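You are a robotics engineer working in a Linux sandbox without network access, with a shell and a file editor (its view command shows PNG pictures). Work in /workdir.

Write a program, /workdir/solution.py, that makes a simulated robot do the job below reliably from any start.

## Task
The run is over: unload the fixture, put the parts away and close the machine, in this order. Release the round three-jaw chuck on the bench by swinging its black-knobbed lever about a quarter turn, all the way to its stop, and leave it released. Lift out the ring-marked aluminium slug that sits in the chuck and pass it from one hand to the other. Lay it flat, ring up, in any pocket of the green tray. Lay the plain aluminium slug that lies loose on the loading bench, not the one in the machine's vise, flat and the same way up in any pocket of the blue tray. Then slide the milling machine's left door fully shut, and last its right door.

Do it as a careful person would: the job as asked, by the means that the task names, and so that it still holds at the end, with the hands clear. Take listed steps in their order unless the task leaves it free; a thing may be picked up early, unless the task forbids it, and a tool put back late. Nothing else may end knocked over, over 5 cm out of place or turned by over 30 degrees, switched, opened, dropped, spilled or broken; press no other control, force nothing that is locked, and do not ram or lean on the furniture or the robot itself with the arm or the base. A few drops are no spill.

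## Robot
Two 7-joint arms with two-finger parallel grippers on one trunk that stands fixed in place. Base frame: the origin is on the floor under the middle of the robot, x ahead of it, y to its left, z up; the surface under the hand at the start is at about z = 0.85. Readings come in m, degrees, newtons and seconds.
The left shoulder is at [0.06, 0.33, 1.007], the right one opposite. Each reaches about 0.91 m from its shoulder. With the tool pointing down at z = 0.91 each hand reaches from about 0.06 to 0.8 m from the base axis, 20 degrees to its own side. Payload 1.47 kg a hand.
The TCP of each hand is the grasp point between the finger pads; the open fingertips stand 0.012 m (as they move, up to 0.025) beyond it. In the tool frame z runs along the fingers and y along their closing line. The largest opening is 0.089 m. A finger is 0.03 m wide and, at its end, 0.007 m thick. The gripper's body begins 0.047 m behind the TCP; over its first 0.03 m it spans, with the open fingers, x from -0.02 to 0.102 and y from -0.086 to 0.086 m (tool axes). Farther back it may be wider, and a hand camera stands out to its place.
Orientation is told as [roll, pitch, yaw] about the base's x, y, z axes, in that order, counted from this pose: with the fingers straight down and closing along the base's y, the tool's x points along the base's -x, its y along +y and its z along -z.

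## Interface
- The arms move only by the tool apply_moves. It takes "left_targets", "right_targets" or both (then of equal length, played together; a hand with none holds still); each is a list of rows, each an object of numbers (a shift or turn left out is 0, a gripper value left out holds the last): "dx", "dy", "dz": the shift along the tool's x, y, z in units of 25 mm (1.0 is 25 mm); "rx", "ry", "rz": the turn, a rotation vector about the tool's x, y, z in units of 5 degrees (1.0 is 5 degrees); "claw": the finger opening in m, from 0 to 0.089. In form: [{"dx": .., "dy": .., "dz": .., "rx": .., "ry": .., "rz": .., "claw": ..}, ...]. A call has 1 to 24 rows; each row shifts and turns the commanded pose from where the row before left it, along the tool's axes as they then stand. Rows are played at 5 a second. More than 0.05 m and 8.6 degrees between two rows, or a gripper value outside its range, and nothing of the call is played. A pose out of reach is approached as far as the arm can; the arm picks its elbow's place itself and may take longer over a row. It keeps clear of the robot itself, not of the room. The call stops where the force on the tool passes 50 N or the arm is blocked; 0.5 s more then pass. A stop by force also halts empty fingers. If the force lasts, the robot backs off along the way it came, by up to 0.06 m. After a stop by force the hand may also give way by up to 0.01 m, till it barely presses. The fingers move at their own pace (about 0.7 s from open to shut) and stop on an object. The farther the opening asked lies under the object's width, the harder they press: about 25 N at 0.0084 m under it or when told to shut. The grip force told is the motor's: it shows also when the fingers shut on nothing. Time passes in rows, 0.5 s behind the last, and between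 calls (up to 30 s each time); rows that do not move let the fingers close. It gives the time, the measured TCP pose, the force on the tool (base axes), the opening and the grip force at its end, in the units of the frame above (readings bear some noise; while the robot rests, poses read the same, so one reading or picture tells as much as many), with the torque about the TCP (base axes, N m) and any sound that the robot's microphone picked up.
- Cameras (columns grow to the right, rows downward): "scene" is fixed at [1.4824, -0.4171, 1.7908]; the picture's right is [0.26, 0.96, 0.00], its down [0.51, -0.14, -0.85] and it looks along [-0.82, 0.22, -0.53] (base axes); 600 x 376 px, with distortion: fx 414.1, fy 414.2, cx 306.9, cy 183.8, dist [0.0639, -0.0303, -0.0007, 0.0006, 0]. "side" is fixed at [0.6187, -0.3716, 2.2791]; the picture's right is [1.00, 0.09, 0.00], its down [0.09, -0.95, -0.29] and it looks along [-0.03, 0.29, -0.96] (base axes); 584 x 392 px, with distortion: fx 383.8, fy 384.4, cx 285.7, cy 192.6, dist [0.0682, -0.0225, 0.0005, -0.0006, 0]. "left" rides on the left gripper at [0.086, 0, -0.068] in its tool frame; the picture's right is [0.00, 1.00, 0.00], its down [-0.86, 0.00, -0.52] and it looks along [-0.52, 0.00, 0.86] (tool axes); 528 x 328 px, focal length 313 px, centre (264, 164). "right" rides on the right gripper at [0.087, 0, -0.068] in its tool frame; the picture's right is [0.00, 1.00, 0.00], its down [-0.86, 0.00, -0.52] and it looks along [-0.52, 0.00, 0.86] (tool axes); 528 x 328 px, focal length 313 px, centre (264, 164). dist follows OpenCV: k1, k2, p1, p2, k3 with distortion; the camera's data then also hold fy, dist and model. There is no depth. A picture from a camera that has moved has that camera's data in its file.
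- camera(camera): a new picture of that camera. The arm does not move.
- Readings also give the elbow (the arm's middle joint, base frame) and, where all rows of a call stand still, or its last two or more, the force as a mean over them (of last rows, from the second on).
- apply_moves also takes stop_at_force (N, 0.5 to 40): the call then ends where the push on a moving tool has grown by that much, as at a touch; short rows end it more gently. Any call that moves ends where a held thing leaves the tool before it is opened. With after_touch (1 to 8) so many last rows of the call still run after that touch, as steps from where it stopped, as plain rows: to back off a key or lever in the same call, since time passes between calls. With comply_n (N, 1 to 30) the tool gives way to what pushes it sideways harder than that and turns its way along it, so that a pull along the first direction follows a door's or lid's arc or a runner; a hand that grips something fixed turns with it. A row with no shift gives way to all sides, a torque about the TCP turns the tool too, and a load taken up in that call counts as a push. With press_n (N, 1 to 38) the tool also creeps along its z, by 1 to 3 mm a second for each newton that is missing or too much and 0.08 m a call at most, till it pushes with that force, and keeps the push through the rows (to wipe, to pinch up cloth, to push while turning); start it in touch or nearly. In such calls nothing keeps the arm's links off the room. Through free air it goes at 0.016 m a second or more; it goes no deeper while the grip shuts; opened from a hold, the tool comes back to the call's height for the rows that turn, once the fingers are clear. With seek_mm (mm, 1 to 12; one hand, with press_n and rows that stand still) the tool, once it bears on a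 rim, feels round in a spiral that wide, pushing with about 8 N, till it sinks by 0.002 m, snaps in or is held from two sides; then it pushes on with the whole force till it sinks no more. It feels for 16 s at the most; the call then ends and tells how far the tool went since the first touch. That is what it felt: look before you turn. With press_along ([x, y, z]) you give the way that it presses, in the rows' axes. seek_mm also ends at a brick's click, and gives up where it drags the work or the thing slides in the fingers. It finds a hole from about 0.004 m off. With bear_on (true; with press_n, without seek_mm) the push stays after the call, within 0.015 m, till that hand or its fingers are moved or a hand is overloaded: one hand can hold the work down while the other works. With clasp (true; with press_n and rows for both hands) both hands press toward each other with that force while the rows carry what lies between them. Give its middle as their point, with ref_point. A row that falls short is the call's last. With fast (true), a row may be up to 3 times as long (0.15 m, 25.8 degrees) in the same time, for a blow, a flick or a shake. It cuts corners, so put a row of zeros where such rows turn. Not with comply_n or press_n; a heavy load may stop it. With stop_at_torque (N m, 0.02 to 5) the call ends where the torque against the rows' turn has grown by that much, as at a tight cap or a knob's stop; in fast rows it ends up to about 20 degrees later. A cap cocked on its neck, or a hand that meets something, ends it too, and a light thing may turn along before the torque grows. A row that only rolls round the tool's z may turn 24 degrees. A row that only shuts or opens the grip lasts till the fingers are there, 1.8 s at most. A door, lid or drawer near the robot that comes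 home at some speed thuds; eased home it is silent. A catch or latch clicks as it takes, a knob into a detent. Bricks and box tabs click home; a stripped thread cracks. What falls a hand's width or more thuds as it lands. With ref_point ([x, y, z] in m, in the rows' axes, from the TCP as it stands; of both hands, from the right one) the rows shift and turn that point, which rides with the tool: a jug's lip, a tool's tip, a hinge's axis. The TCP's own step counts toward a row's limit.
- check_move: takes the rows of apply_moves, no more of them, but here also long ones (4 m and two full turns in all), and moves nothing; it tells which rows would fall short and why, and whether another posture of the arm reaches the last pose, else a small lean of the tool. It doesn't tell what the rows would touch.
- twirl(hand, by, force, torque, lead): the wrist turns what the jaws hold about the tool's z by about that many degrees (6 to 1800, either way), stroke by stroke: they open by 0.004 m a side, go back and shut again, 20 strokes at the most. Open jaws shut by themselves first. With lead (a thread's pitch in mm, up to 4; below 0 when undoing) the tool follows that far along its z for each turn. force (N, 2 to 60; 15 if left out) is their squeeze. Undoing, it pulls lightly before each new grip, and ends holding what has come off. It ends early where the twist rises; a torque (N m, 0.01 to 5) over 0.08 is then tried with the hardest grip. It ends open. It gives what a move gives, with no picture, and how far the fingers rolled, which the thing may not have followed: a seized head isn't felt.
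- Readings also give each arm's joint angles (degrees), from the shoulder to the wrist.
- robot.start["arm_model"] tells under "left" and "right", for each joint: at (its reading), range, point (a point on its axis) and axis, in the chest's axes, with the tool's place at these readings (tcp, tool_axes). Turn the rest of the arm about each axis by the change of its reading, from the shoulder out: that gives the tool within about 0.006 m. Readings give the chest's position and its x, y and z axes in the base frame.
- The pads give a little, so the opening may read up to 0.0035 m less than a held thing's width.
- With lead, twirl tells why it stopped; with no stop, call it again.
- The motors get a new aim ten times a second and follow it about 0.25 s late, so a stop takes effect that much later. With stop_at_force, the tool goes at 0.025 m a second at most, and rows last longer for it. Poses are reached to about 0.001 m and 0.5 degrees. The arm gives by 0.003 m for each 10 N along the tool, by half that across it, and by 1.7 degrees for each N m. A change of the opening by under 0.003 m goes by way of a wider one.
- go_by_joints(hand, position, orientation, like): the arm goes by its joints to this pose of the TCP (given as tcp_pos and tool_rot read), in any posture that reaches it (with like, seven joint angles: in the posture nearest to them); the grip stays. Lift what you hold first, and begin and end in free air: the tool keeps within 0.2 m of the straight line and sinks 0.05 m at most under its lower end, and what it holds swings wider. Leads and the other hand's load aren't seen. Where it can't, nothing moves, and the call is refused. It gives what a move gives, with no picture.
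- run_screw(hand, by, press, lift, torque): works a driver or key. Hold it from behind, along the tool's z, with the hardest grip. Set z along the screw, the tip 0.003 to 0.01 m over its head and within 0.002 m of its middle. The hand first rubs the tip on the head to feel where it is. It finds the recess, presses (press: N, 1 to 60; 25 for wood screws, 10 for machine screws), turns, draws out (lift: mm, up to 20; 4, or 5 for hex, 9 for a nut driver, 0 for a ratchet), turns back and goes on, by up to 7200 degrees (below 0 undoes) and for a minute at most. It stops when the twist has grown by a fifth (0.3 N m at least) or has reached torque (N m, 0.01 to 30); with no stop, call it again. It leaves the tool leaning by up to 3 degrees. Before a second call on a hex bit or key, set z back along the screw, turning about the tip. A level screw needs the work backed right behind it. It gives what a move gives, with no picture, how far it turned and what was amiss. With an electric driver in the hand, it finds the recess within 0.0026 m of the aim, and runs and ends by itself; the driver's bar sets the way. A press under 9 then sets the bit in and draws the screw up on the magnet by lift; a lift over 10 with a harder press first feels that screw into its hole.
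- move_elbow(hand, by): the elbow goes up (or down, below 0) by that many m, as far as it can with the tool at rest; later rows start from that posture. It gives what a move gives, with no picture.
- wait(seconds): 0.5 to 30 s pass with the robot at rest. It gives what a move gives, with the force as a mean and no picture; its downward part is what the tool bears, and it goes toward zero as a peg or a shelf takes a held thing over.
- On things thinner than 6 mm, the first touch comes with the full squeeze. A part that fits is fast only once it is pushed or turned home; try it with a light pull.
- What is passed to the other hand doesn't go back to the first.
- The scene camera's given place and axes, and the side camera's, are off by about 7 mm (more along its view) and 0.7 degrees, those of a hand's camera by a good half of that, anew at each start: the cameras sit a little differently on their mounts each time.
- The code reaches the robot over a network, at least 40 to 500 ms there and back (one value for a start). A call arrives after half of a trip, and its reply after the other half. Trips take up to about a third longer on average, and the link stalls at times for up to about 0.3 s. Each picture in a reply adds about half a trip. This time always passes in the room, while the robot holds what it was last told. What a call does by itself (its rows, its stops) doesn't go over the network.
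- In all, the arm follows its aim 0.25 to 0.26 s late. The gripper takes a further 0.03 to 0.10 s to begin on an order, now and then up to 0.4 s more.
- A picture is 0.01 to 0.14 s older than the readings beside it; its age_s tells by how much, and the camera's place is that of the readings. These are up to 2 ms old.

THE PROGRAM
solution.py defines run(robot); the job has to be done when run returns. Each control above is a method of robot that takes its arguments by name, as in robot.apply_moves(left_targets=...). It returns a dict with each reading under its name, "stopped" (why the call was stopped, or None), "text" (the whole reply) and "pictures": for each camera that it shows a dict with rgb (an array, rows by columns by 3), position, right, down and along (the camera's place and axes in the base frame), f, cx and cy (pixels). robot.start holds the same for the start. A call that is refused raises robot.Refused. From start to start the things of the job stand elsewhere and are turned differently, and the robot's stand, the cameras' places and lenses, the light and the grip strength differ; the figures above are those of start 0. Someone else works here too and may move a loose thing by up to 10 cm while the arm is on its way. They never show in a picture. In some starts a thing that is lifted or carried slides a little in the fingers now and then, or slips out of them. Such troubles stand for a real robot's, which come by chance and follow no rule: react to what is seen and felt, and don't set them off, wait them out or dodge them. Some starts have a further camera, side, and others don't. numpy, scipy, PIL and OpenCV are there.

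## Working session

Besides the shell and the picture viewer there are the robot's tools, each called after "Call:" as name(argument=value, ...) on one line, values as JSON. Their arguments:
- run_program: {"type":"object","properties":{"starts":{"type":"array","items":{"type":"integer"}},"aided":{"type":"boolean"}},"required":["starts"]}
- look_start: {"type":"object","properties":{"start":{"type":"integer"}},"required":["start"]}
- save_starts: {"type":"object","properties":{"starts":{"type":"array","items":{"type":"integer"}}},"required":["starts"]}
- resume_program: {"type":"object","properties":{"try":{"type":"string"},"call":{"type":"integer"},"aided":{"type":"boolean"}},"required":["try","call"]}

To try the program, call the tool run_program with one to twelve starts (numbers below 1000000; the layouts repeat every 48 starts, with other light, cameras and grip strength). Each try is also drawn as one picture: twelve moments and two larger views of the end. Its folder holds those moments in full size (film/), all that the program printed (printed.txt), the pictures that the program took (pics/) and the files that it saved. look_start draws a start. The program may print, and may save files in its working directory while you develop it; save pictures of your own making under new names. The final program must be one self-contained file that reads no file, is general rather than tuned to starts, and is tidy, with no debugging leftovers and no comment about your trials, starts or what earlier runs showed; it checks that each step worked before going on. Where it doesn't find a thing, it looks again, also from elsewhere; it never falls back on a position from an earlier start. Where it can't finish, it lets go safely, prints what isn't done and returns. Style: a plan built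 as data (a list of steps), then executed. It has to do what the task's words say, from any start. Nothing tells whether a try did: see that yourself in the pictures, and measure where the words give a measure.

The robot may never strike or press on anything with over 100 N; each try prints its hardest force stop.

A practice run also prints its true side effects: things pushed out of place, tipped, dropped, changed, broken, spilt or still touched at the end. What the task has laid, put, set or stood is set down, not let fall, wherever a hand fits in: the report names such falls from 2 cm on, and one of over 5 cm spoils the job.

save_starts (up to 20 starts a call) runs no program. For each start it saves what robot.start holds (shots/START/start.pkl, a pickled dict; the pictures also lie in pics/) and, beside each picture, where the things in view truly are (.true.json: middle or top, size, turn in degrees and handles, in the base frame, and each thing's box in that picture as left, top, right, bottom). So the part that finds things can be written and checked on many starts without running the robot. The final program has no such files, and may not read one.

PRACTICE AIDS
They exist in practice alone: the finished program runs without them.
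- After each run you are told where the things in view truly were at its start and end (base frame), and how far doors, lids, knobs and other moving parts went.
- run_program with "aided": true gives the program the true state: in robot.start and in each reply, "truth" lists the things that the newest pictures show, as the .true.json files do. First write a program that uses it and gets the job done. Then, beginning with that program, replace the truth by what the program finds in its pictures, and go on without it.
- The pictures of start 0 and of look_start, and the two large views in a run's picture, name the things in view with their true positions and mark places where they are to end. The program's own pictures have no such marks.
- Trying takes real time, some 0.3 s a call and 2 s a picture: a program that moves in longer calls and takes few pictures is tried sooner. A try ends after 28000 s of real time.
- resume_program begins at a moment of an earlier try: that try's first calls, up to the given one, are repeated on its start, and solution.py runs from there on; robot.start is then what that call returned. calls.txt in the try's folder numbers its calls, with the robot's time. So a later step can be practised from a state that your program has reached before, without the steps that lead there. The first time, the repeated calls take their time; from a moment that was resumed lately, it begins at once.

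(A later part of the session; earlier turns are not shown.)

View /workdir/v/a.png

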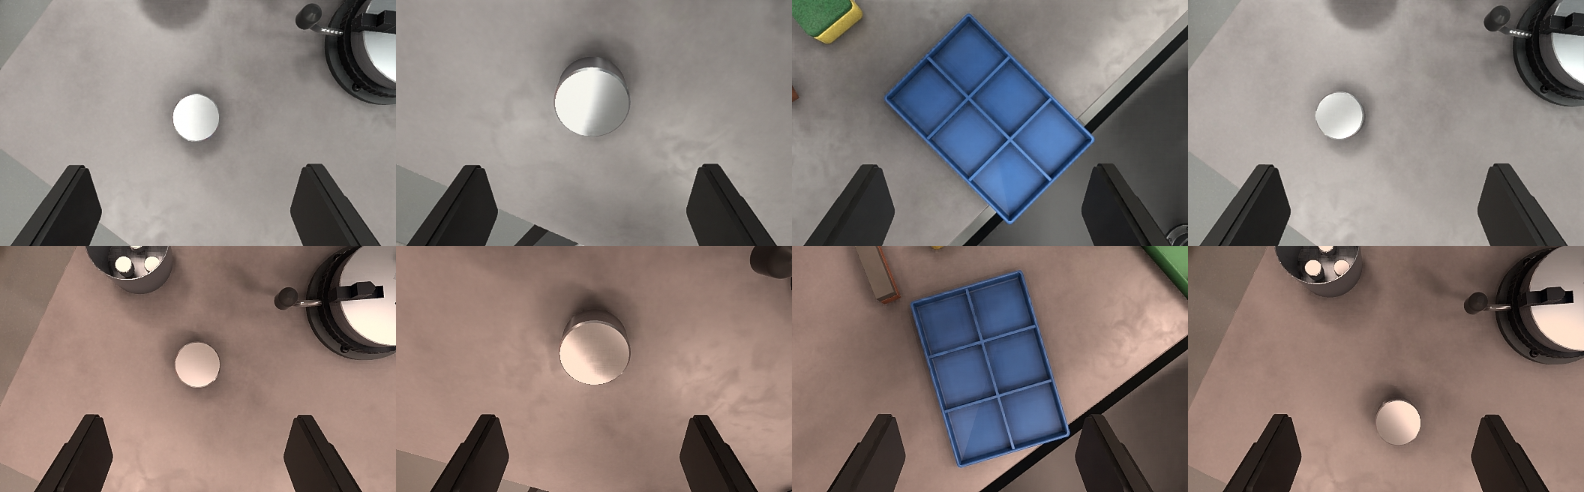

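Call:
run_program(starts=[88,89,90,91,93,94,95,1001])

```text
start 88: the program ran to its end; ended at 468 s after 205 calls; force stops 0; side effects: none; picture: runs/023_start88/film.png
truly, at the start (base frame, m): chuck lever middle [0.539, 0.401, 0.896], turned to 90.3 degrees (shut 0.0, open 100.0); ring-marked aluminium slug middle [0.64, 0.46, 0.918], turned -90.0 degrees; done tray top [0.347, -0.072, 0.855], turned -68.0 degrees; round aluminium slug middle [0.446, 0.579, 0.865], turned 165.0 degrees; raw tray top [0.352, 0.213, 0.855], turned -49.0 degrees; left sliding door middle [0.969, 0.641, 1.372], slid to 0.353 (shut 0.0, open 0.353); right sliding door middle [0.969, -0.476, 1.372], slid to 0.353 (shut 0.0, open 0.353); ink pad middle [0.525, -0.26, 0.856], turned -93.0 degrees; inspection stamp middle [0.525, -0.15, 0.885], turned -85.0 degrees
truly, at the end (base frame, m): chuck lever middle [0.582, 0.561, 0.896], turned to -0.0 degrees (shut 0.0, open 100.0); ring-marked aluminium slug middle [0.41, -0.128, 0.87], turned -97.0 degrees; done tray top [0.347, -0.072, 0.855], turned -68.0 degrees; round aluminium slug middle [0.332, 0.293, 0.87], turned 124.0 degrees; raw tray top [0.352, 0.213, 0.855], turned -49.0 degrees; left sliding door middle [0.969, 0.288, 1.372], slid to 0.0 (shut 0.0, open 0.353); right sliding door middle [0.969, -0.123, 1.372], slid to -0.0 (shut 0.0, open 0.353); blue parts tray middle [0.352, 0.213, 0.859], turned -49.0 degrees; right chuck jaw middle [0.614, 0.415, 0.911], slid to -0.0 (shut 0.0, open 0.01); ink pad middle [0.525, -0.26, 0.856], turned -93.0 degrees; oilstone middle [0.555, 0.25, 0.862], turned -15.0 degrees; inspection stamp middle [0.525, -0.15, 0.885], turned -85.0 degrees;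 left chuck jaw middle [0.614, 0.505, 0.911], slid to -0.0 (shut 0.0, open 0.01); chip brush middle [0.61, -0.23, 0.858], turned 88.0 degrees
truly, parts that move: chuck lever turns from 0 (shut) to 100 (open) degrees: 90.3 at the start, -0 to 90.3 on the way, -0 at the end; left sliding door slides from 0 (shut) to 353 (open) mm: 353 at the start, -0 to 353 on the way, 0 at the end; right sliding door slides from 0 (shut) to 353 (open) mm: 353 at the start, -0 to 353 on the way, -0 at the end; right chuck jaw slides from 0 (shut) to 10 (open) mm: 7.9 at the start, -0 to 7.9 on the way, -0 at the end; left chuck jaw slides from 0 (shut) to 10 (open) mm: 7.9 at the start, -0 to 7.9 on the way, -0 at the end; rear chuck jaw slides from 0 (shut) to 10 (open) mm: 7.9 at the start, -0 to 7.9 on the way, -0 at the end; gauge plunger knob slides from 0 (shut) to 15 (open) mm: -0 at the start, -0 to -0 on the way, -0 at the end; tool drawer slides from 0 (shut) to 380 (open) mm: 0 at the start, 0 to 0 on the way, 0 at the end
Trying again: the right hand did not get hold of the ring-marked slug.
The job is done.

start 89: the program ran to its end; ended at 373 s after 186 calls; force stops 0; side effects: none; picture: runs/023_start89/film.png
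truly, at the start (base frame, m): chuck lever middle [0.539, 0.301, 0.896], turned to 90.3 degrees (shut 0.0, open 100.0); ring-marked aluminium slug middle [0.64, 0.36, 0.918], turned -90.0 degrees; done tray top [0.354, -0.279, 0.855], turned -122.0 degrees; round aluminium slug middle [0.476, 0.23, 0.865], turned 89.0 degrees; raw tray top [0.303, 0.099, 0.855], turned 78.0 degrees; left sliding door middle [0.969, 0.541, 1.372], slid to 0.353 (shut 0.0, open 0.353); right sliding door middle [0.969, -0.577, 1.372], slid to 0.353 (shut 0.0, open 0.353)
truly, at the end (base frame, m): chuck lever middle [0.582, 0.461, 0.896], turned to -0.0 degrees (shut 0.0, open 100.0); ring-marked aluminium slug middle [0.426, -0.235, 0.87], turned -82.0 degrees; done tray top [0.354, -0.279, 0.855], turned -122.0 degrees; round aluminium slug middle [0.355, 0.164, 0.87], turned 73.0 degrees; raw tray top [0.303, 0.099, 0.855], turned 78.0 degrees; left sliding door middle [0.969, 0.188, 1.372], slid to -0.0 (shut 0.0, open 0.353); right sliding door middle [0.969, -0.224, 1.372], slid to 0.0 (shut 0.0, open 0.353); green parts tray middle [0.354, -0.279, 0.859], turned -122.0 degrees; inspection stamp middle [0.525, -0.25, 0.885], turned -85.0 degrees; right chuck jaw middle [0.614, 0.315, 0.911], slid to -0.0 (shut 0.0, open 0.01); ink pad middle [0.525, -0.36, 0.856], turned -93.0 degrees; left chuck jaw middle [0.614, 0.405, 0.911], slid to -0.0 (shut 0.0, open 0.01); chip brush middle [0.61, -0.33, 0.858], turned 88.0 degrees; blue parts tray middle [0.303, 0.099, 0.859], turned 78.0 degrees; oilstone middle [0.555, 0.15, 0.862], turned -15.0 degrees; rear chuck jaw middle [0.692, 0.36, 0.911], slid to -0.0 (shut 0.0, open 0.01)
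truly, parts that move: chuck lever turns from 0 (shut) to 100 (open) degrees: 90.3 at the start, -0 to 90.3 on the way, -0 at the end; left sliding door slides from 0 (shut) to 353 (open) mm: 353 at the start, -0 to 353 on the way, -0 at the end; right sliding door slides from 0 (shut) to 353 (open) mm: 353 at the start, -0 to 353 on the way, 0 at the end; right chuck jaw slides from 0 (shut) to 10 (open) mm: 7.9 at the start, -0 to 7.9 on the way, -0 at the end; left chuck jaw slides from 0 (shut) to 10 (open) mm: 7.9 at the start, -0 to 7.9 on the way, -0 at the end; rear chuck jaw slides from 0 (shut) to 10 (open) mm: 7.9 at the start, -0 to 7.9 on the way, -0 at the end; gauge plunger knob slides from 0 (shut) to 15 (open) mm: -0 at the start, -0 to -0 on the way, -0 at the end; tool drawer slides from 0 (shut) to 380 (open) mm: 0 at the start, 0 to 0 on the way, 0 at the end
The job is done.

start 90: the program ran to its end; ended at 375 s after 188 calls; force stops 0; side effects: none; picture: runs/023_start90/film.png
truly, at the start (base frame, m): chuck lever middle [0.539, 0.301, 0.896], turned to 90.3 degrees (shut 0.0, open 100.0); ring-marked aluminium slug middle [0.64, 0.36, 0.918], turned -90.0 degrees; done tray top [0.308, -0.249, 0.855], turned -97.0 degrees; round aluminium slug middle [0.453, 0.354, 0.865], turned 73.0 degrees; raw tray top [0.359, 0.148, 0.855], turned 162.0 degrees; left sliding door middle [0.969, 0.541, 1.372], slid to 0.353 (shut 0.0, open 0.353); right sliding door middle [0.969, -0.576, 1.372], slid to 0.353 (shut 0.0, open 0.353)
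truly, at the end (base frame, m): chuck lever middle [0.582, 0.461, 0.896], turned to -0.0 degrees (shut 0.0, open 100.0); ring-marked aluminium slug middle [0.354, -0.18, 0.87], turned -79.0 degrees; done tray top [0.308, -0.249, 0.855], turned -97.0 degrees; round aluminium slug middle [0.371, 0.184, 0.87], turned 44.0 degrees; raw tray top [0.359, 0.148, 0.855], turned 162.0 degrees; left sliding door middle [0.969, 0.188, 1.372], slid to -0.0 (shut 0.0, open 0.353); right sliding door middle [0.969, -0.223, 1.372], slid to 0.0 (shut 0.0, open 0.353); green parts tray middle [0.308, -0.249, 0.859], turned -97.0 degrees; inspection stamp middle [0.525, -0.25, 0.885], turned -85.0 degrees; right chuck jaw middle [0.614, 0.315, 0.911], slid to -0.0 (shut 0.0, open 0.01); ink pad middle [0.525, -0.36, 0.856], turned -93.0 degrees; left chuck jaw middle [0.614, 0.405, 0.911], slid to -0.0 (shut 0.0, open 0.01); blue parts tray middle [0.359, 0.148, 0.859], turned 162.0 degrees; chip brush middle [0.61, -0.33, 0.858], turned 88.0 degrees; oilstone middle [0.555, 0.15, 0.862], turned -15.0 degrees; rear chuck jaw middle [0.692, 0.36, 0.911], slid to -0.0 (shut 0.0, open 0.01)
truly, parts that move: chuck lever turns from 0 (shut) to 100 (open) degrees: 90.3 at the start, -0 to 90.3 on the way, -0 at the end; left sliding door slides from 0 (shut) to 353 (open) mm: 353 at the start, -0 to 353 on the way, -0 at the end; right sliding door slides from 0 (shut) to 353 (open) mm: 353 at the start, -0 to 353 on the way, 0 at the end; right chuck jaw slides from 0 (shut) to 10 (open) mm: 7.9 at the start, -0 to 7.9 on the way, -0 at the end; left chuck jaw slides from 0 (shut) to 10 (open) mm: 7.9 at the start, -0 to 7.9 on the way, -0 at the end; rear chuck jaw slides from 0 (shut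) to 10 (open) mm: 7.9 at the start, -0 to 7.9 on the way, -0 at the end; gauge plunger knob slides from 0 (shut) to 15 (open) mm: -0 at the start, -0 to -0 on the way, -0 at the end; air valve lever turns from 0 (shut) to 90 (open) degrees: 90 at the start, 90 to 90 on the way, 90 at the end
The job is done.

start 91: the program ran to its end; ended at 354 s after 187 calls; force stops 0; side effects: none; picture: runs/023_start91/film.png
truly, at the start (base frame, m): chuck lever middle [0.539, 0.351, 0.896], turned to 90.3 degrees (shut 0.0, open 100.0); ring-marked aluminium slug middle [0.64, 0.41, 0.918], turned -90.0 degrees; done tray top [0.331, -0.181, 0.855], turned 58.0 degrees; round aluminium slug middle [0.385, 0.505, 0.865], turned -8.0 degrees; raw tray top [0.296, 0.131, 0.855], turned 100.0 degrees; left sliding door middle [0.969, 0.591, 1.372], slid to 0.353 (shut 0.0, open 0.353); right sliding door middle [0.969, -0.527, 1.372], slid to 0.353 (shut 0.0, open 0.353)
truly, at the end (base frame, m): chuck lever middle [0.582, 0.511, 0.896], turned to -0.0 degrees (shut 0.0, open 100.0); ring-marked aluminium slug middle [0.404, -0.139, 0.87], turned -86.0 degrees; done tray top [0.331, -0.181, 0.855], turned 58.0 degrees; round aluminium slug middle [0.319, 0.21, 0.87], turned -61.0 degrees; raw tray top [0.296, 0.131, 0.855], turned 100.0 degrees; left sliding door middle [0.969, 0.238, 1.372], slid to -0.0 (shut 0.0, open 0.353); right sliding door middle [0.969, -0.174, 1.372], slid to 0.0 (shut 0.0, open 0.353); right chuck jaw middle [0.614, 0.365, 0.911], slid to -0.0 (shut 0.0, open 0.01); ink pad middle [0.525, -0.31, 0.856], turned -93.0 degrees; green parts tray middle [0.331, -0.181, 0.859], turned 58.0 degrees; inspection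 stamp middle [0.525, -0.2, 0.885], turned -85.0 degrees; left chuck jaw middle [0.614, 0.455, 0.911], slid to -0.0 (shut 0.0, open 0.01); oilstone middle [0.555, 0.2, 0.862], turned -15.0 degrees; blue parts tray middle [0.296, 0.131, 0.859], turned 100.0 degrees; chip brush middle [0.61, -0.28, 0.858], turned 88.0 degrees
truly, parts that move: chuck lever turns from 0 (shut) to 100 (open) degrees: 90.3 at the start, -0 to 90.3 on the way, -0 at the end; left sliding door slides from 0 (shut) to 353 (open) mm: 353 at the start, -0 to 353 on the way, -0 at the end; right sliding door slides from 0 (shut) to 353 (open) mm: 353 at the start, -0 to 353 on the way, 0 at the end; right chuck jaw slides from 0 (shut) to 10 (open) mm: 7.9 at the start, -0 to 7.9 on the way, -0 at the end; left chuck jaw slides from 0 (shut) to 10 (open) mm: 7.9 at the start, -0 to 7.9 on the way, -0 at the end; rear chuck jaw slides from 0 (shut) to 10 (open) mm: 7.9 at the start, -0 to 7.9 on the way, -0 at the end; gauge plunger knob slides from 0 (shut) to 15 (open) mm: -0 at the start, -0 to -0 on the way, -0 at the end; air valve lever turns from 0 (shut) to 90 (open) degrees: 90 at the start, 90 to 90 on the way, 90 at the end
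The job is done.

start 93: the program ran to its end; ended at 446 s after 187 calls; force stops 0; side effects: none; picture: runs/023_start93/film.png
truly, at the start (base frame, m): chuck lever middle [0.539, 0.301, 0.896], turned to 90.3 degrees (shut 0.0, open 100.0); ring-marked aluminium slug middle [0.64, 0.36, 0.918], turned -90.0 degrees; done tray top [0.348, -0.243, 0.855], turned 59.0 degrees; round aluminium slug middle [0.509, 0.255, 0.865], turned 120.0 degrees; raw tray top [0.338, 0.14, 0.855], turned 89.0 degrees; left sliding door middle [0.969, 0.541, 1.372], slid to 0.353 (shut 0.0, open 0.353); right sliding door middle [0.969, -0.577, 1.372], slid to 0.353 (shut 0.0, open 0.353)
truly, at the end (base frame, m): chuck lever middle [0.582, 0.461, 0.896], turned to -0.0 degrees (shut 0.0, open 100.0); ring-marked aluminium slug middle [0.421, -0.199, 0.87], turned -72.0 degrees; done tray top [0.348, -0.243, 0.855], turned 59.0 degrees; round aluminium slug middle [0.377, 0.212, 0.87], turned 119.0 degrees; raw tray top [0.338, 0.14, 0.855], turned 89.0 degrees; left sliding door middle [0.969, 0.188, 1.372], slid to -0.0 (shut 0.0, open 0.353); right sliding door middle [0.969, -0.224, 1.372], slid to -0.0 (shut 0.0, open 0.353); green parts tray middle [0.348, -0.243, 0.859], turned 59.0 degrees; inspection stamp middle [0.525, -0.25, 0.885], turned -85.0 degrees; right chuck jaw middle [0.614, 0.315, 0.911], slid to -0.0 (shut 0.0, open 0.01); ink pad middle [0.525, -0.36, 0.856], turned -93.0 degrees; left chuck jaw middle [0.614, 0.405, 0.911], slid to -0.0 (shut 0.0, open 0.01); blue parts tray middle [0.338, 0.14, 0.859], turned 89.0 degrees; chip brush middle [0.61, -0.33, 0.858], turned 88.0 degrees; oilstone middle [0.555, 0.15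, 0.862], turned -15.0 degrees; rear chuck jaw middle [0.692, 0.36, 0.911], slid to -0.0 (shut 0.0, open 0.01)
truly, parts that move: chuck lever turns from 0 (shut) to 100 (open) degrees: 90.3 at the start, -0 to 90.3 on the way, -0 at the end; left sliding door slides from 0 (shut) to 353 (open) mm: 353 at the start, -0 to 353 on the way, -0 at the end; right sliding door slides from 0 (shut) to 353 (open) mm: 353 at the start, -0 to 353 on the way, -0 at the end; right chuck jaw slides from 0 (shut) to 10 (open) mm: 7.9 at the start, -0 to 7.9 on the way, -0 at the end; left chuck jaw slides from 0 (shut) to 10 (open) mm: 7.9 at the start, -0 to 7.9 on the way, -0 at the end; rear chuck jaw slides from 0 (shut) to 10 (open) mm: 7.9 at the start, -0 to 7.9 on the way, -0 at the end; gauge plunger knob slides from 0 (shut) to 15 (open) mm: -0 at the start, -0 to -0 on the way, -0 at the end; air valve lever turns from 0 (shut) to 90 (open) degrees: 90 at the start, 90 to 90 on the way, 90 at the end
The job is done.

start 94: the program ran to its end; ended at 388 s after 186 calls; force stops 0; side effects: none; picture: runs/023_start94/film.png
truly, at the start (base frame, m): chuck lever middle [0.539, 0.301, 0.896], turned to 90.3 degrees (shut 0.0, open 100.0); ring-marked aluminium slug middle [0.64, 0.36, 0.918], turned -90.0 degrees; done tray top [0.344, -0.197, 0.855], turned 118.0 degrees; round aluminium slug middle [0.341, 0.411, 0.865], turned -3.0 degrees; raw tray top [0.301, 0.143, 0.855], turned 106.0 degrees; left sliding door middle [0.969, 0.541, 1.372], slid to 0.353 (shut 0.0, open 0.353); right sliding door middle [0.969, -0.576, 1.372], slid to 0.353 (shut 0.0, open 0.353)
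truly, at the end (base frame, m): chuck lever middle [0.582, 0.461, 0.896], turned to -0.0 degrees (shut 0.0, open 100.0); ring-marked aluminium slug middle [0.377, -0.179, 0.87], turned -78.0 degrees; done tray top [0.344, -0.197, 0.855], turned 118.0 degrees; round aluminium slug middle [0.317, 0.225, 0.87], turned -40.0 degrees; raw tray top [0.301, 0.143, 0.855], turned 106.0 degrees; left sliding door middle [0.969, 0.188, 1.372], slid to 0.0 (shut 0.0, open 0.353); right sliding door middle [0.969, -0.223, 1.372], slid to 0.0 (shut 0.0, open 0.353); inspection stamp middle [0.525, -0.25, 0.885], turned -85.0 degrees; green parts tray middle [0.344, -0.197, 0.859], turned 118.0 degrees; right chuck jaw middle [0.614, 0.315, 0.911], slid to -0.0 (shut 0.0, open 0.01); ink pad middle [0.525, -0.36, 0.856], turned -93.0 degrees; left chuck jaw middle [0.614, 0.405, 0.911], slid to -0.0 (shut 0.0, open 0.01); blue parts tray middle [0.301, 0.143, 0.859], turned 106.0 degrees; chip brush middle [0.61, -0.33, 0.858], turned 88.0 degrees; oilstone middle [0.555, 0.15, 0.862], turned -15.0 degrees; rear chuck jaw middle [0.692, 0.36, 0.911], slid to -0.0 (shut 0.0, open 0.01)
truly, parts that move: chuck lever turns from 0 (shut) to 100 (open) degrees: 90.3 at the start, -0 to 90.3 on the way, -0 at the end; left sliding door slides from 0 (shut) to 353 (open) mm: 353 at the start, -0 to 353 on the way, 0 at the end; right sliding door slides from 0 (shut) to 353 (open) mm: 353 at the start, -0 to 353 on the way, 0 at the end; right chuck jaw slides from 0 (shut) to 10 (open) mm: 7.9 at the start, -0 to 7.9 on the way, -0 at the end; left chuck jaw slides from 0 (shut) to 10 (open) mm: 7.9 at the start, -0 to 7.9 on the way, -0 at the end; rear chuck jaw slides from 0 (shut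) to 10 (open) mm: 7.9 at the start, -0 to 7.9 on the way, -0 at the end; gauge plunger knob slides from 0 (shut) to 15 (open) mm: -0 at the start, -0 to -0 on the way, -0 at the end; air valve lever turns from 0 (shut) to 90 (open) degrees: 90 at the start, 90 to 90 on the way, 90 at the end
The job is done.

start 95: the program ran to its end; ended at 366 s after 187 calls; force stops 0; side effects: none; picture: runs/023_start95/film.png
truly, at the start (base frame, m): chuck lever middle [0.539, 0.301, 0.896], turned to 90.3 degrees (shut 0.0, open 100.0); ring-marked aluminium slug middle [0.64, 0.36, 0.918], turned -90.0 degrees; done tray top [0.306, -0.149, 0.855], turned -101.0 degrees; round aluminium slug middle [0.412, 0.513, 0.865], turned -128.0 degrees; raw tray top [0.339, 0.14, 0.855], turned 21.0 degrees; left sliding door middle [0.969, 0.541, 1.372], slid to 0.353 (shut 0.0, open 0.353); right sliding door middle [0.969, -0.577, 1.372], slid to 0.353 (shut 0.0, open 0.353)
truly, at the end (base frame, m): chuck lever middle [0.582, 0.461, 0.896], turned to -0.0 degrees (shut 0.0, open 100.0); ring-marked aluminium slug middle [0.359, -0.081, 0.87], turned -62.0 degrees; done tray top [0.306, -0.149, 0.855], turned -101.0 degrees; round aluminium slug middle [0.395, 0.201, 0.87], turned -176.0 degrees; raw tray top [0.339, 0.14, 0.855], turned 21.0 degrees; left sliding door middle [0.969, 0.188, 1.372], slid to 0.0 (shut 0.0, open 0.353); right sliding door middle [0.969, -0.224, 1.372], slid to 0.0 (shut 0.0, open 0.353); inspection stamp middle [0.525, -0.25, 0.885], turned -85.0 degrees; right chuck jaw middle [0.614, 0.315, 0.911], slid to -0.0 (shut 0.0, open 0.01); ink pad middle [0.525, -0.36, 0.856], turned -93.0 degrees; left chuck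 jaw middle [0.614, 0.405, 0.911], slid to -0.0 (shut 0.0, open 0.01); green parts tray middle [0.306, -0.149, 0.859], turned -101.0 degrees; blue parts tray middle [0.339, 0.14, 0.859], turned 21.0 degrees; chip brush middle [0.61, -0.33, 0.858], turned 88.0 degrees; oilstone middle [0.555, 0.15, 0.862], turned -15.0 degrees; rear chuck jaw middle [0.692, 0.36, 0.911], slid to -0.0 (shut 0.0, open 0.01)
truly, parts that move: chuck lever turns from 0 (shut) to 100 (open) degrees: 90.3 at the start, -0 to 90.3 on the way, -0 at the end; left sliding door slides from 0 (shut) to 353 (open) mm: 353 at the start, -0 to 353 on the way, 0 at the end; right sliding door slides from 0 (shut) to 353 (open) mm: 353 at the start, -0 to 353 on the way, 0 at the end; right chuck jaw slides from 0 (shut) to 10 (open) mm: 7.9 at the start, -0 to 7.9 on the way, -0 at the end; left chuck jaw slides from 0 (shut) to 10 (open) mm: 7.9 at the start, -0 to 7.9 on the way, -0 at the end; rear chuck jaw slides from 0 (shut) to 10 (open) mm: 7.9 at the start, -0 to 7.9 on the way, -0 at the end; gauge plunger knob slides from 0 (shut) to 15 (open) mm: -0 at the start, -0 to -0 on the way, -0 at the end; air valve lever turns from 0 (shut) to 90 (open) degrees: 90 at the start, 90 to 90 on the way, 90 at the end
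The job is done.

start 1001: the program ran to its end; ended at 380 s after 187 calls; force stops 0; side effects: none; picture: runs/023_start1001/film.png
truly, at the start (base frame, m): chuck lever middle [0.539, 0.301, 0.896], turned to 90.3 degrees (shut 0.0, open 100.0); ring-marked aluminium slug middle [0.64, 0.36, 0.918], turned -90.0 degrees; done tray top [0.354, -0.279, 0.855], turned -122.0 degrees; round aluminium slug middle [0.476, 0.23, 0.865], turned 89.0 degrees; raw tray top [0.303, 0.099, 0.855], turned 78.0 degrees; left sliding door middle [0.969, 0.541, 1.372], slid to 0.353 (shut 0.0, open 0.353); right sliding door middle [0.969, -0.577, 1.372], slid to 0.353 (shut 0.0, open 0.353)
truly, at the end (base frame, m): chuck lever middle [0.582, 0.461, 0.896], turned to -0.0 degrees (shut 0.0, open 100.0); ring-marked aluminium slug middle [0.427, -0.234, 0.87], turned -102.0 degrees; done tray top [0.354, -0.279, 0.855], turned -122.0 degrees; round aluminium slug middle [0.355, 0.164, 0.87], turned 73.0 degrees; raw tray top [0.303, 0.099, 0.855], turned 78.0 degrees; left sliding door middle [0.969, 0.188, 1.372], slid to -0.0 (shut 0.0, open 0.353); right sliding door middle [0.969, -0.224, 1.372], slid to -0.0 (shut 0.0, open 0.353); green parts tray middle [0.354, -0.279, 0.859], turned -122.0 degrees; inspection stamp middle [0.525, -0.25, 0.885], turned -85.0 degrees; right chuck jaw middle [0.614, 0.315, 0.911], slid to -0.0 (shut 0.0, open 0.01); ink pad middle [0.525, -0.36, 0.856], turned -93.0 degrees; left chuck jaw middle [0.614, 0.405, 0.911], slid to -0.0 (shut 0.0, open 0.01); chip brush middle [0.61, -0.33, 0.858], turned 88.0 degrees; blue parts tray middle [0.303, 0.099, 0.859], turned 78.0 degrees; oilstone middle [0.555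, 0.15, 0.862], turned -15.0 degrees; rear chuck jaw middle [0.692, 0.36, 0.911], slid to -0.0 (shut 0.0, open 0.01)
truly, parts that move: chuck lever turns from 0 (shut) to 100 (open) degrees: 90.3 at the start, -0 to 90.3 on the way, -0 at the end; left sliding door slides from 0 (shut) to 353 (open) mm: 353 at the start, -0 to 353 on the way, -0 at the end; right sliding door slides from 0 (shut) to 353 (open) mm: 353 at the start, -0 to 353 on the way, -0 at the end; right chuck jaw slides from 0 (shut) to 10 (open) mm: 7.9 at the start, -0 to 7.9 on the way, -0 at the end; left chuck jaw slides from 0 (shut) to 10 (open) mm: 7.9 at the start, -0 to 7.9 on the way, -0 at the end; rear chuck jaw slides from 0 (shut) to 10 (open) mm: 7.9 at the start, -0 to 7.9 on the way, -0 at the end; gauge plunger knob slides from 0 (shut) to 15 (open) mm: -0 at the start, -0 to -0 on the way, -0 at the end; air valve lever turns from 0 (shut) to 90 (open) degrees: 90 at the start, 90 to 90 on the way, 90 at the end
The job is done.
```

```bash
cd /workdir && cat > dev/ends.py <<'E'
import sys,glob,re,cv2,json,numpy as np
runs=[r for a in sys.argv[1:] for r in sorted(glob.glob(f'runs/{a}*'))]
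tiles=[]
for r in runs:
    im=cv2.imread(r+'/film.png')
    t=cv2.resize(im[600:1000,640:1280],(480,300))
    cv2.putText(t,r.split('_')[-1],(5,290),0,0.7,(0,0,255),2)
    tiles.append(t)
while len(tiles)%4: tiles.append(tiles[0]*0)
cv2.imwrite('v/a.png',np.vstack([np.hstack(tiles[i:i+4]) for i in range(0,len(tiles),4)]))
E
python dev/ends.py 022 023; ls runs/023_start88/pics | grep png | tr '\n' ' '; echo; cut -c1-60 runs/023_start88/calls.txt | sed -n '40,100p' | tr '\n' ';'
```

```text
000_left.png 000_right.png 000_scene.png 000_side.png 001_left.png 002_right.png 004_left.png 008_right.png 011_left.png 013_left.png 025_left.png 033_left.png 035_left.png 038_left.png 046_left.png 056_left.png 079_right.png 082_right.png 084_right.png 097_right.png 100_right.png 102_right.png 104_right.png 111_right.png 114_right.png 117_right.png 120_right.png 124_right.png 130_left.png 133_left.png 135_left.png 142_left.png 145_left.png 147_left.png 151_left.png 155_left.png 160_left.png 162_left.png 164_left.png 168_left.png 170_left.png 172_left.png 180_right.png 182_right.png 185_right.png 188_right.png 190_right.png 192_right.png 
40 109.5 s go_by_joints;41 110.8 s apply_moves;42 112.8 s apply_moves;43 113.2 s camera;44 115.0 s apply_moves;45 118.2 s apply_moves;46 120.2 s apply_moves;47 123.0 s apply_moves;48 126.2 s apply_moves;49 128.3 s go_by_joints;50 130.3 s go_by_joints;51 132.3 s apply_moves;52 133.7 s go_by_joints;53 139.3 s apply_moves;54 141.7 s apply_moves;55 142.9 s apply_moves;56 146.2 s apply_moves;57 147.8 s apply_moves;58 151.0 s go_by_joints;59 152.9 s go_by_joints;60 154.2 s apply_moves;61 154.5 s camera;62 158.4 s go_by_joints;63 158.8 s camera;64 161.8 s go_by_joints;65 162.1 s camera;66 164.9 s go_by_joints;67 169.3 s apply_moves;68 171.0 s apply_moves;69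 172.4 s apply_moves;70 175.7 s apply_moves;71 176.9 s apply_moves;72 179.4 s go_by_joints;73 181.4 s go_by_joints;74 183.3 s go_by_joints;75 185.0 s apply_moves;76 185.3 s camera;77 189.2 s go_by_joints;78 189.6 s camera;79 192.3 s go_by_joints;80 192.6 s camera;81 196.0 s go_by_joints;82 196.4 s camera;83 198.5 s go_by_joints;84 202.9 s apply_moves;85 204.9 s apply_moves;86 206.5 s apply_moves;87 208.1 s apply_moves;88 208.5 s camera;89 210.8 s go_by_joints;90 212.3 s go_by_joints;91 212.7 s camera;92 215.1 s apply_moves;93 215.5 s camera;94 217.1 s apply_moves;95 219.7 s apply_moves;96 220.0 s camera;97 221.6 s apply_moves;98 224.9 s apply_moves;99 226.1 s apply_moves;100 226.6 s camera;
```

View /workdir/v/a.png

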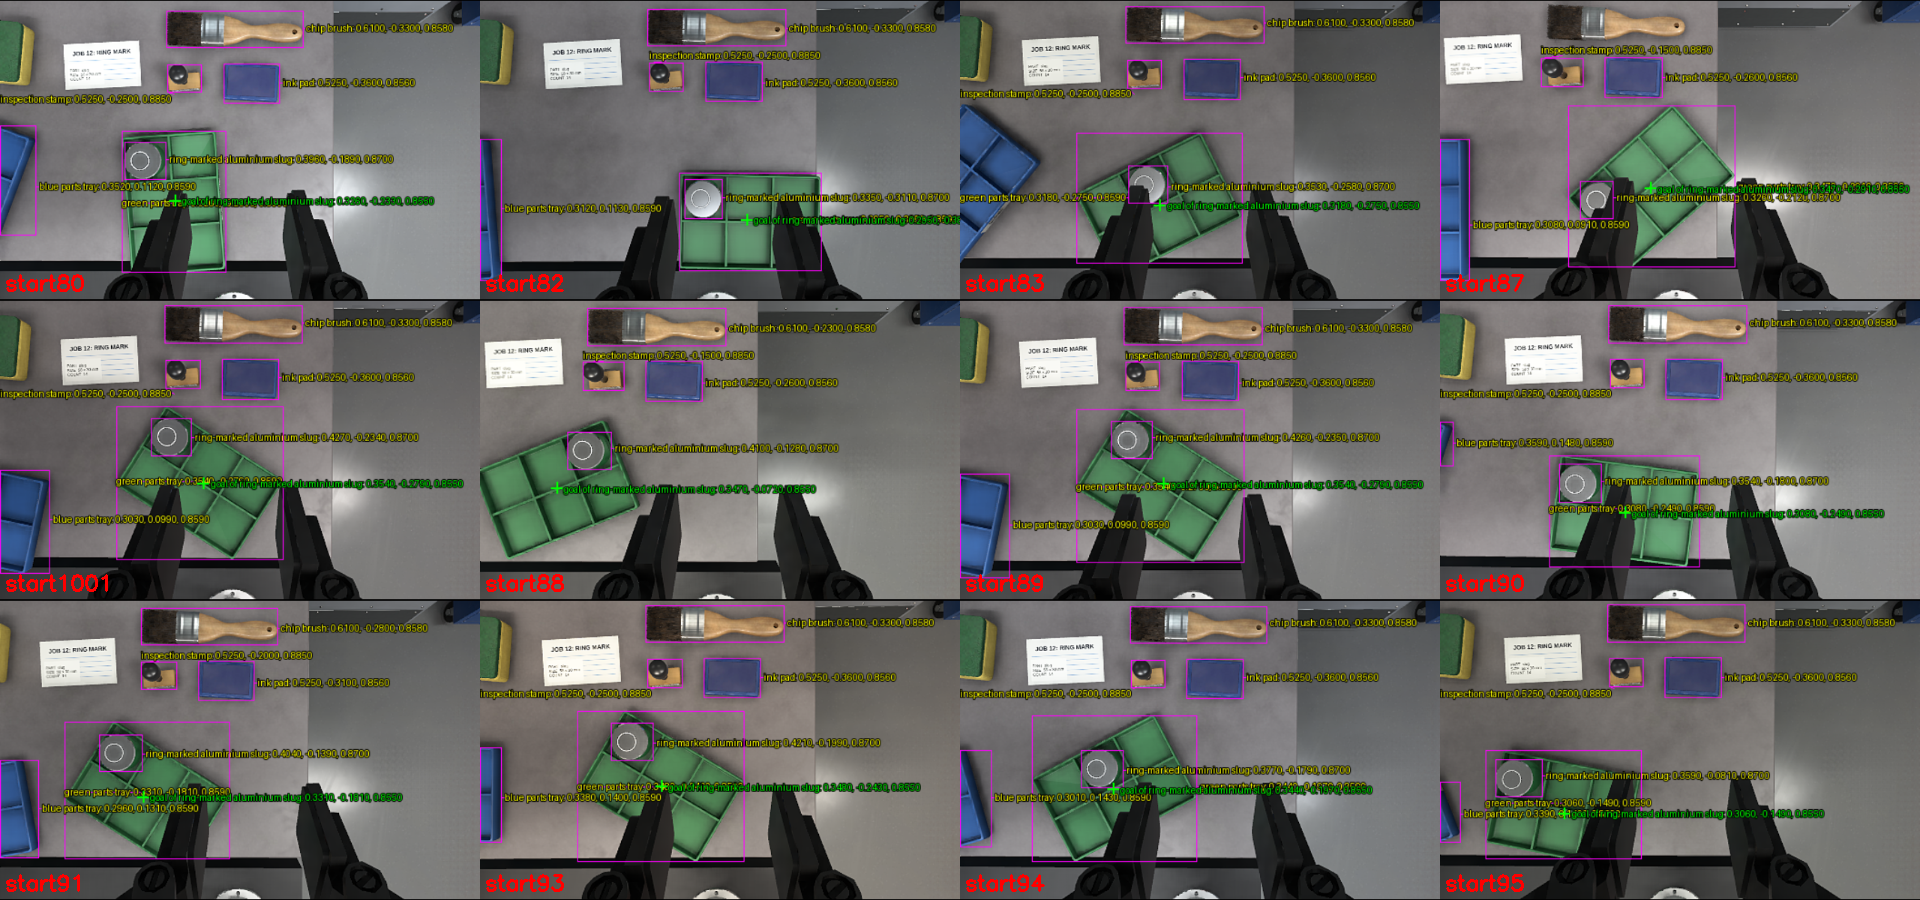

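```bash
cd /workdir && python - <<'E'
import cv2,numpy as np
r='023_start88'
ims=[cv2.imread(f'runs/{r}/pics/{i:03d}_right.png') for i in (79,82,84,97,100,102)]
cv2.imwrite('v/a.png',np.vstack([np.hstack(ims[:3]),np.hstack(ims[3:])]))
E
sed -n 1,8p runs/023_start88/calls.txt
```

```text
1 0.2 s camera
2 0.8 s camera
3 4.7 s go_by_joints
4 5.0 s camera
5 10.1 s go_by_joints
6 10.4 s camera
7 36.3 s go_by_joints
8 36.6 s camera
```

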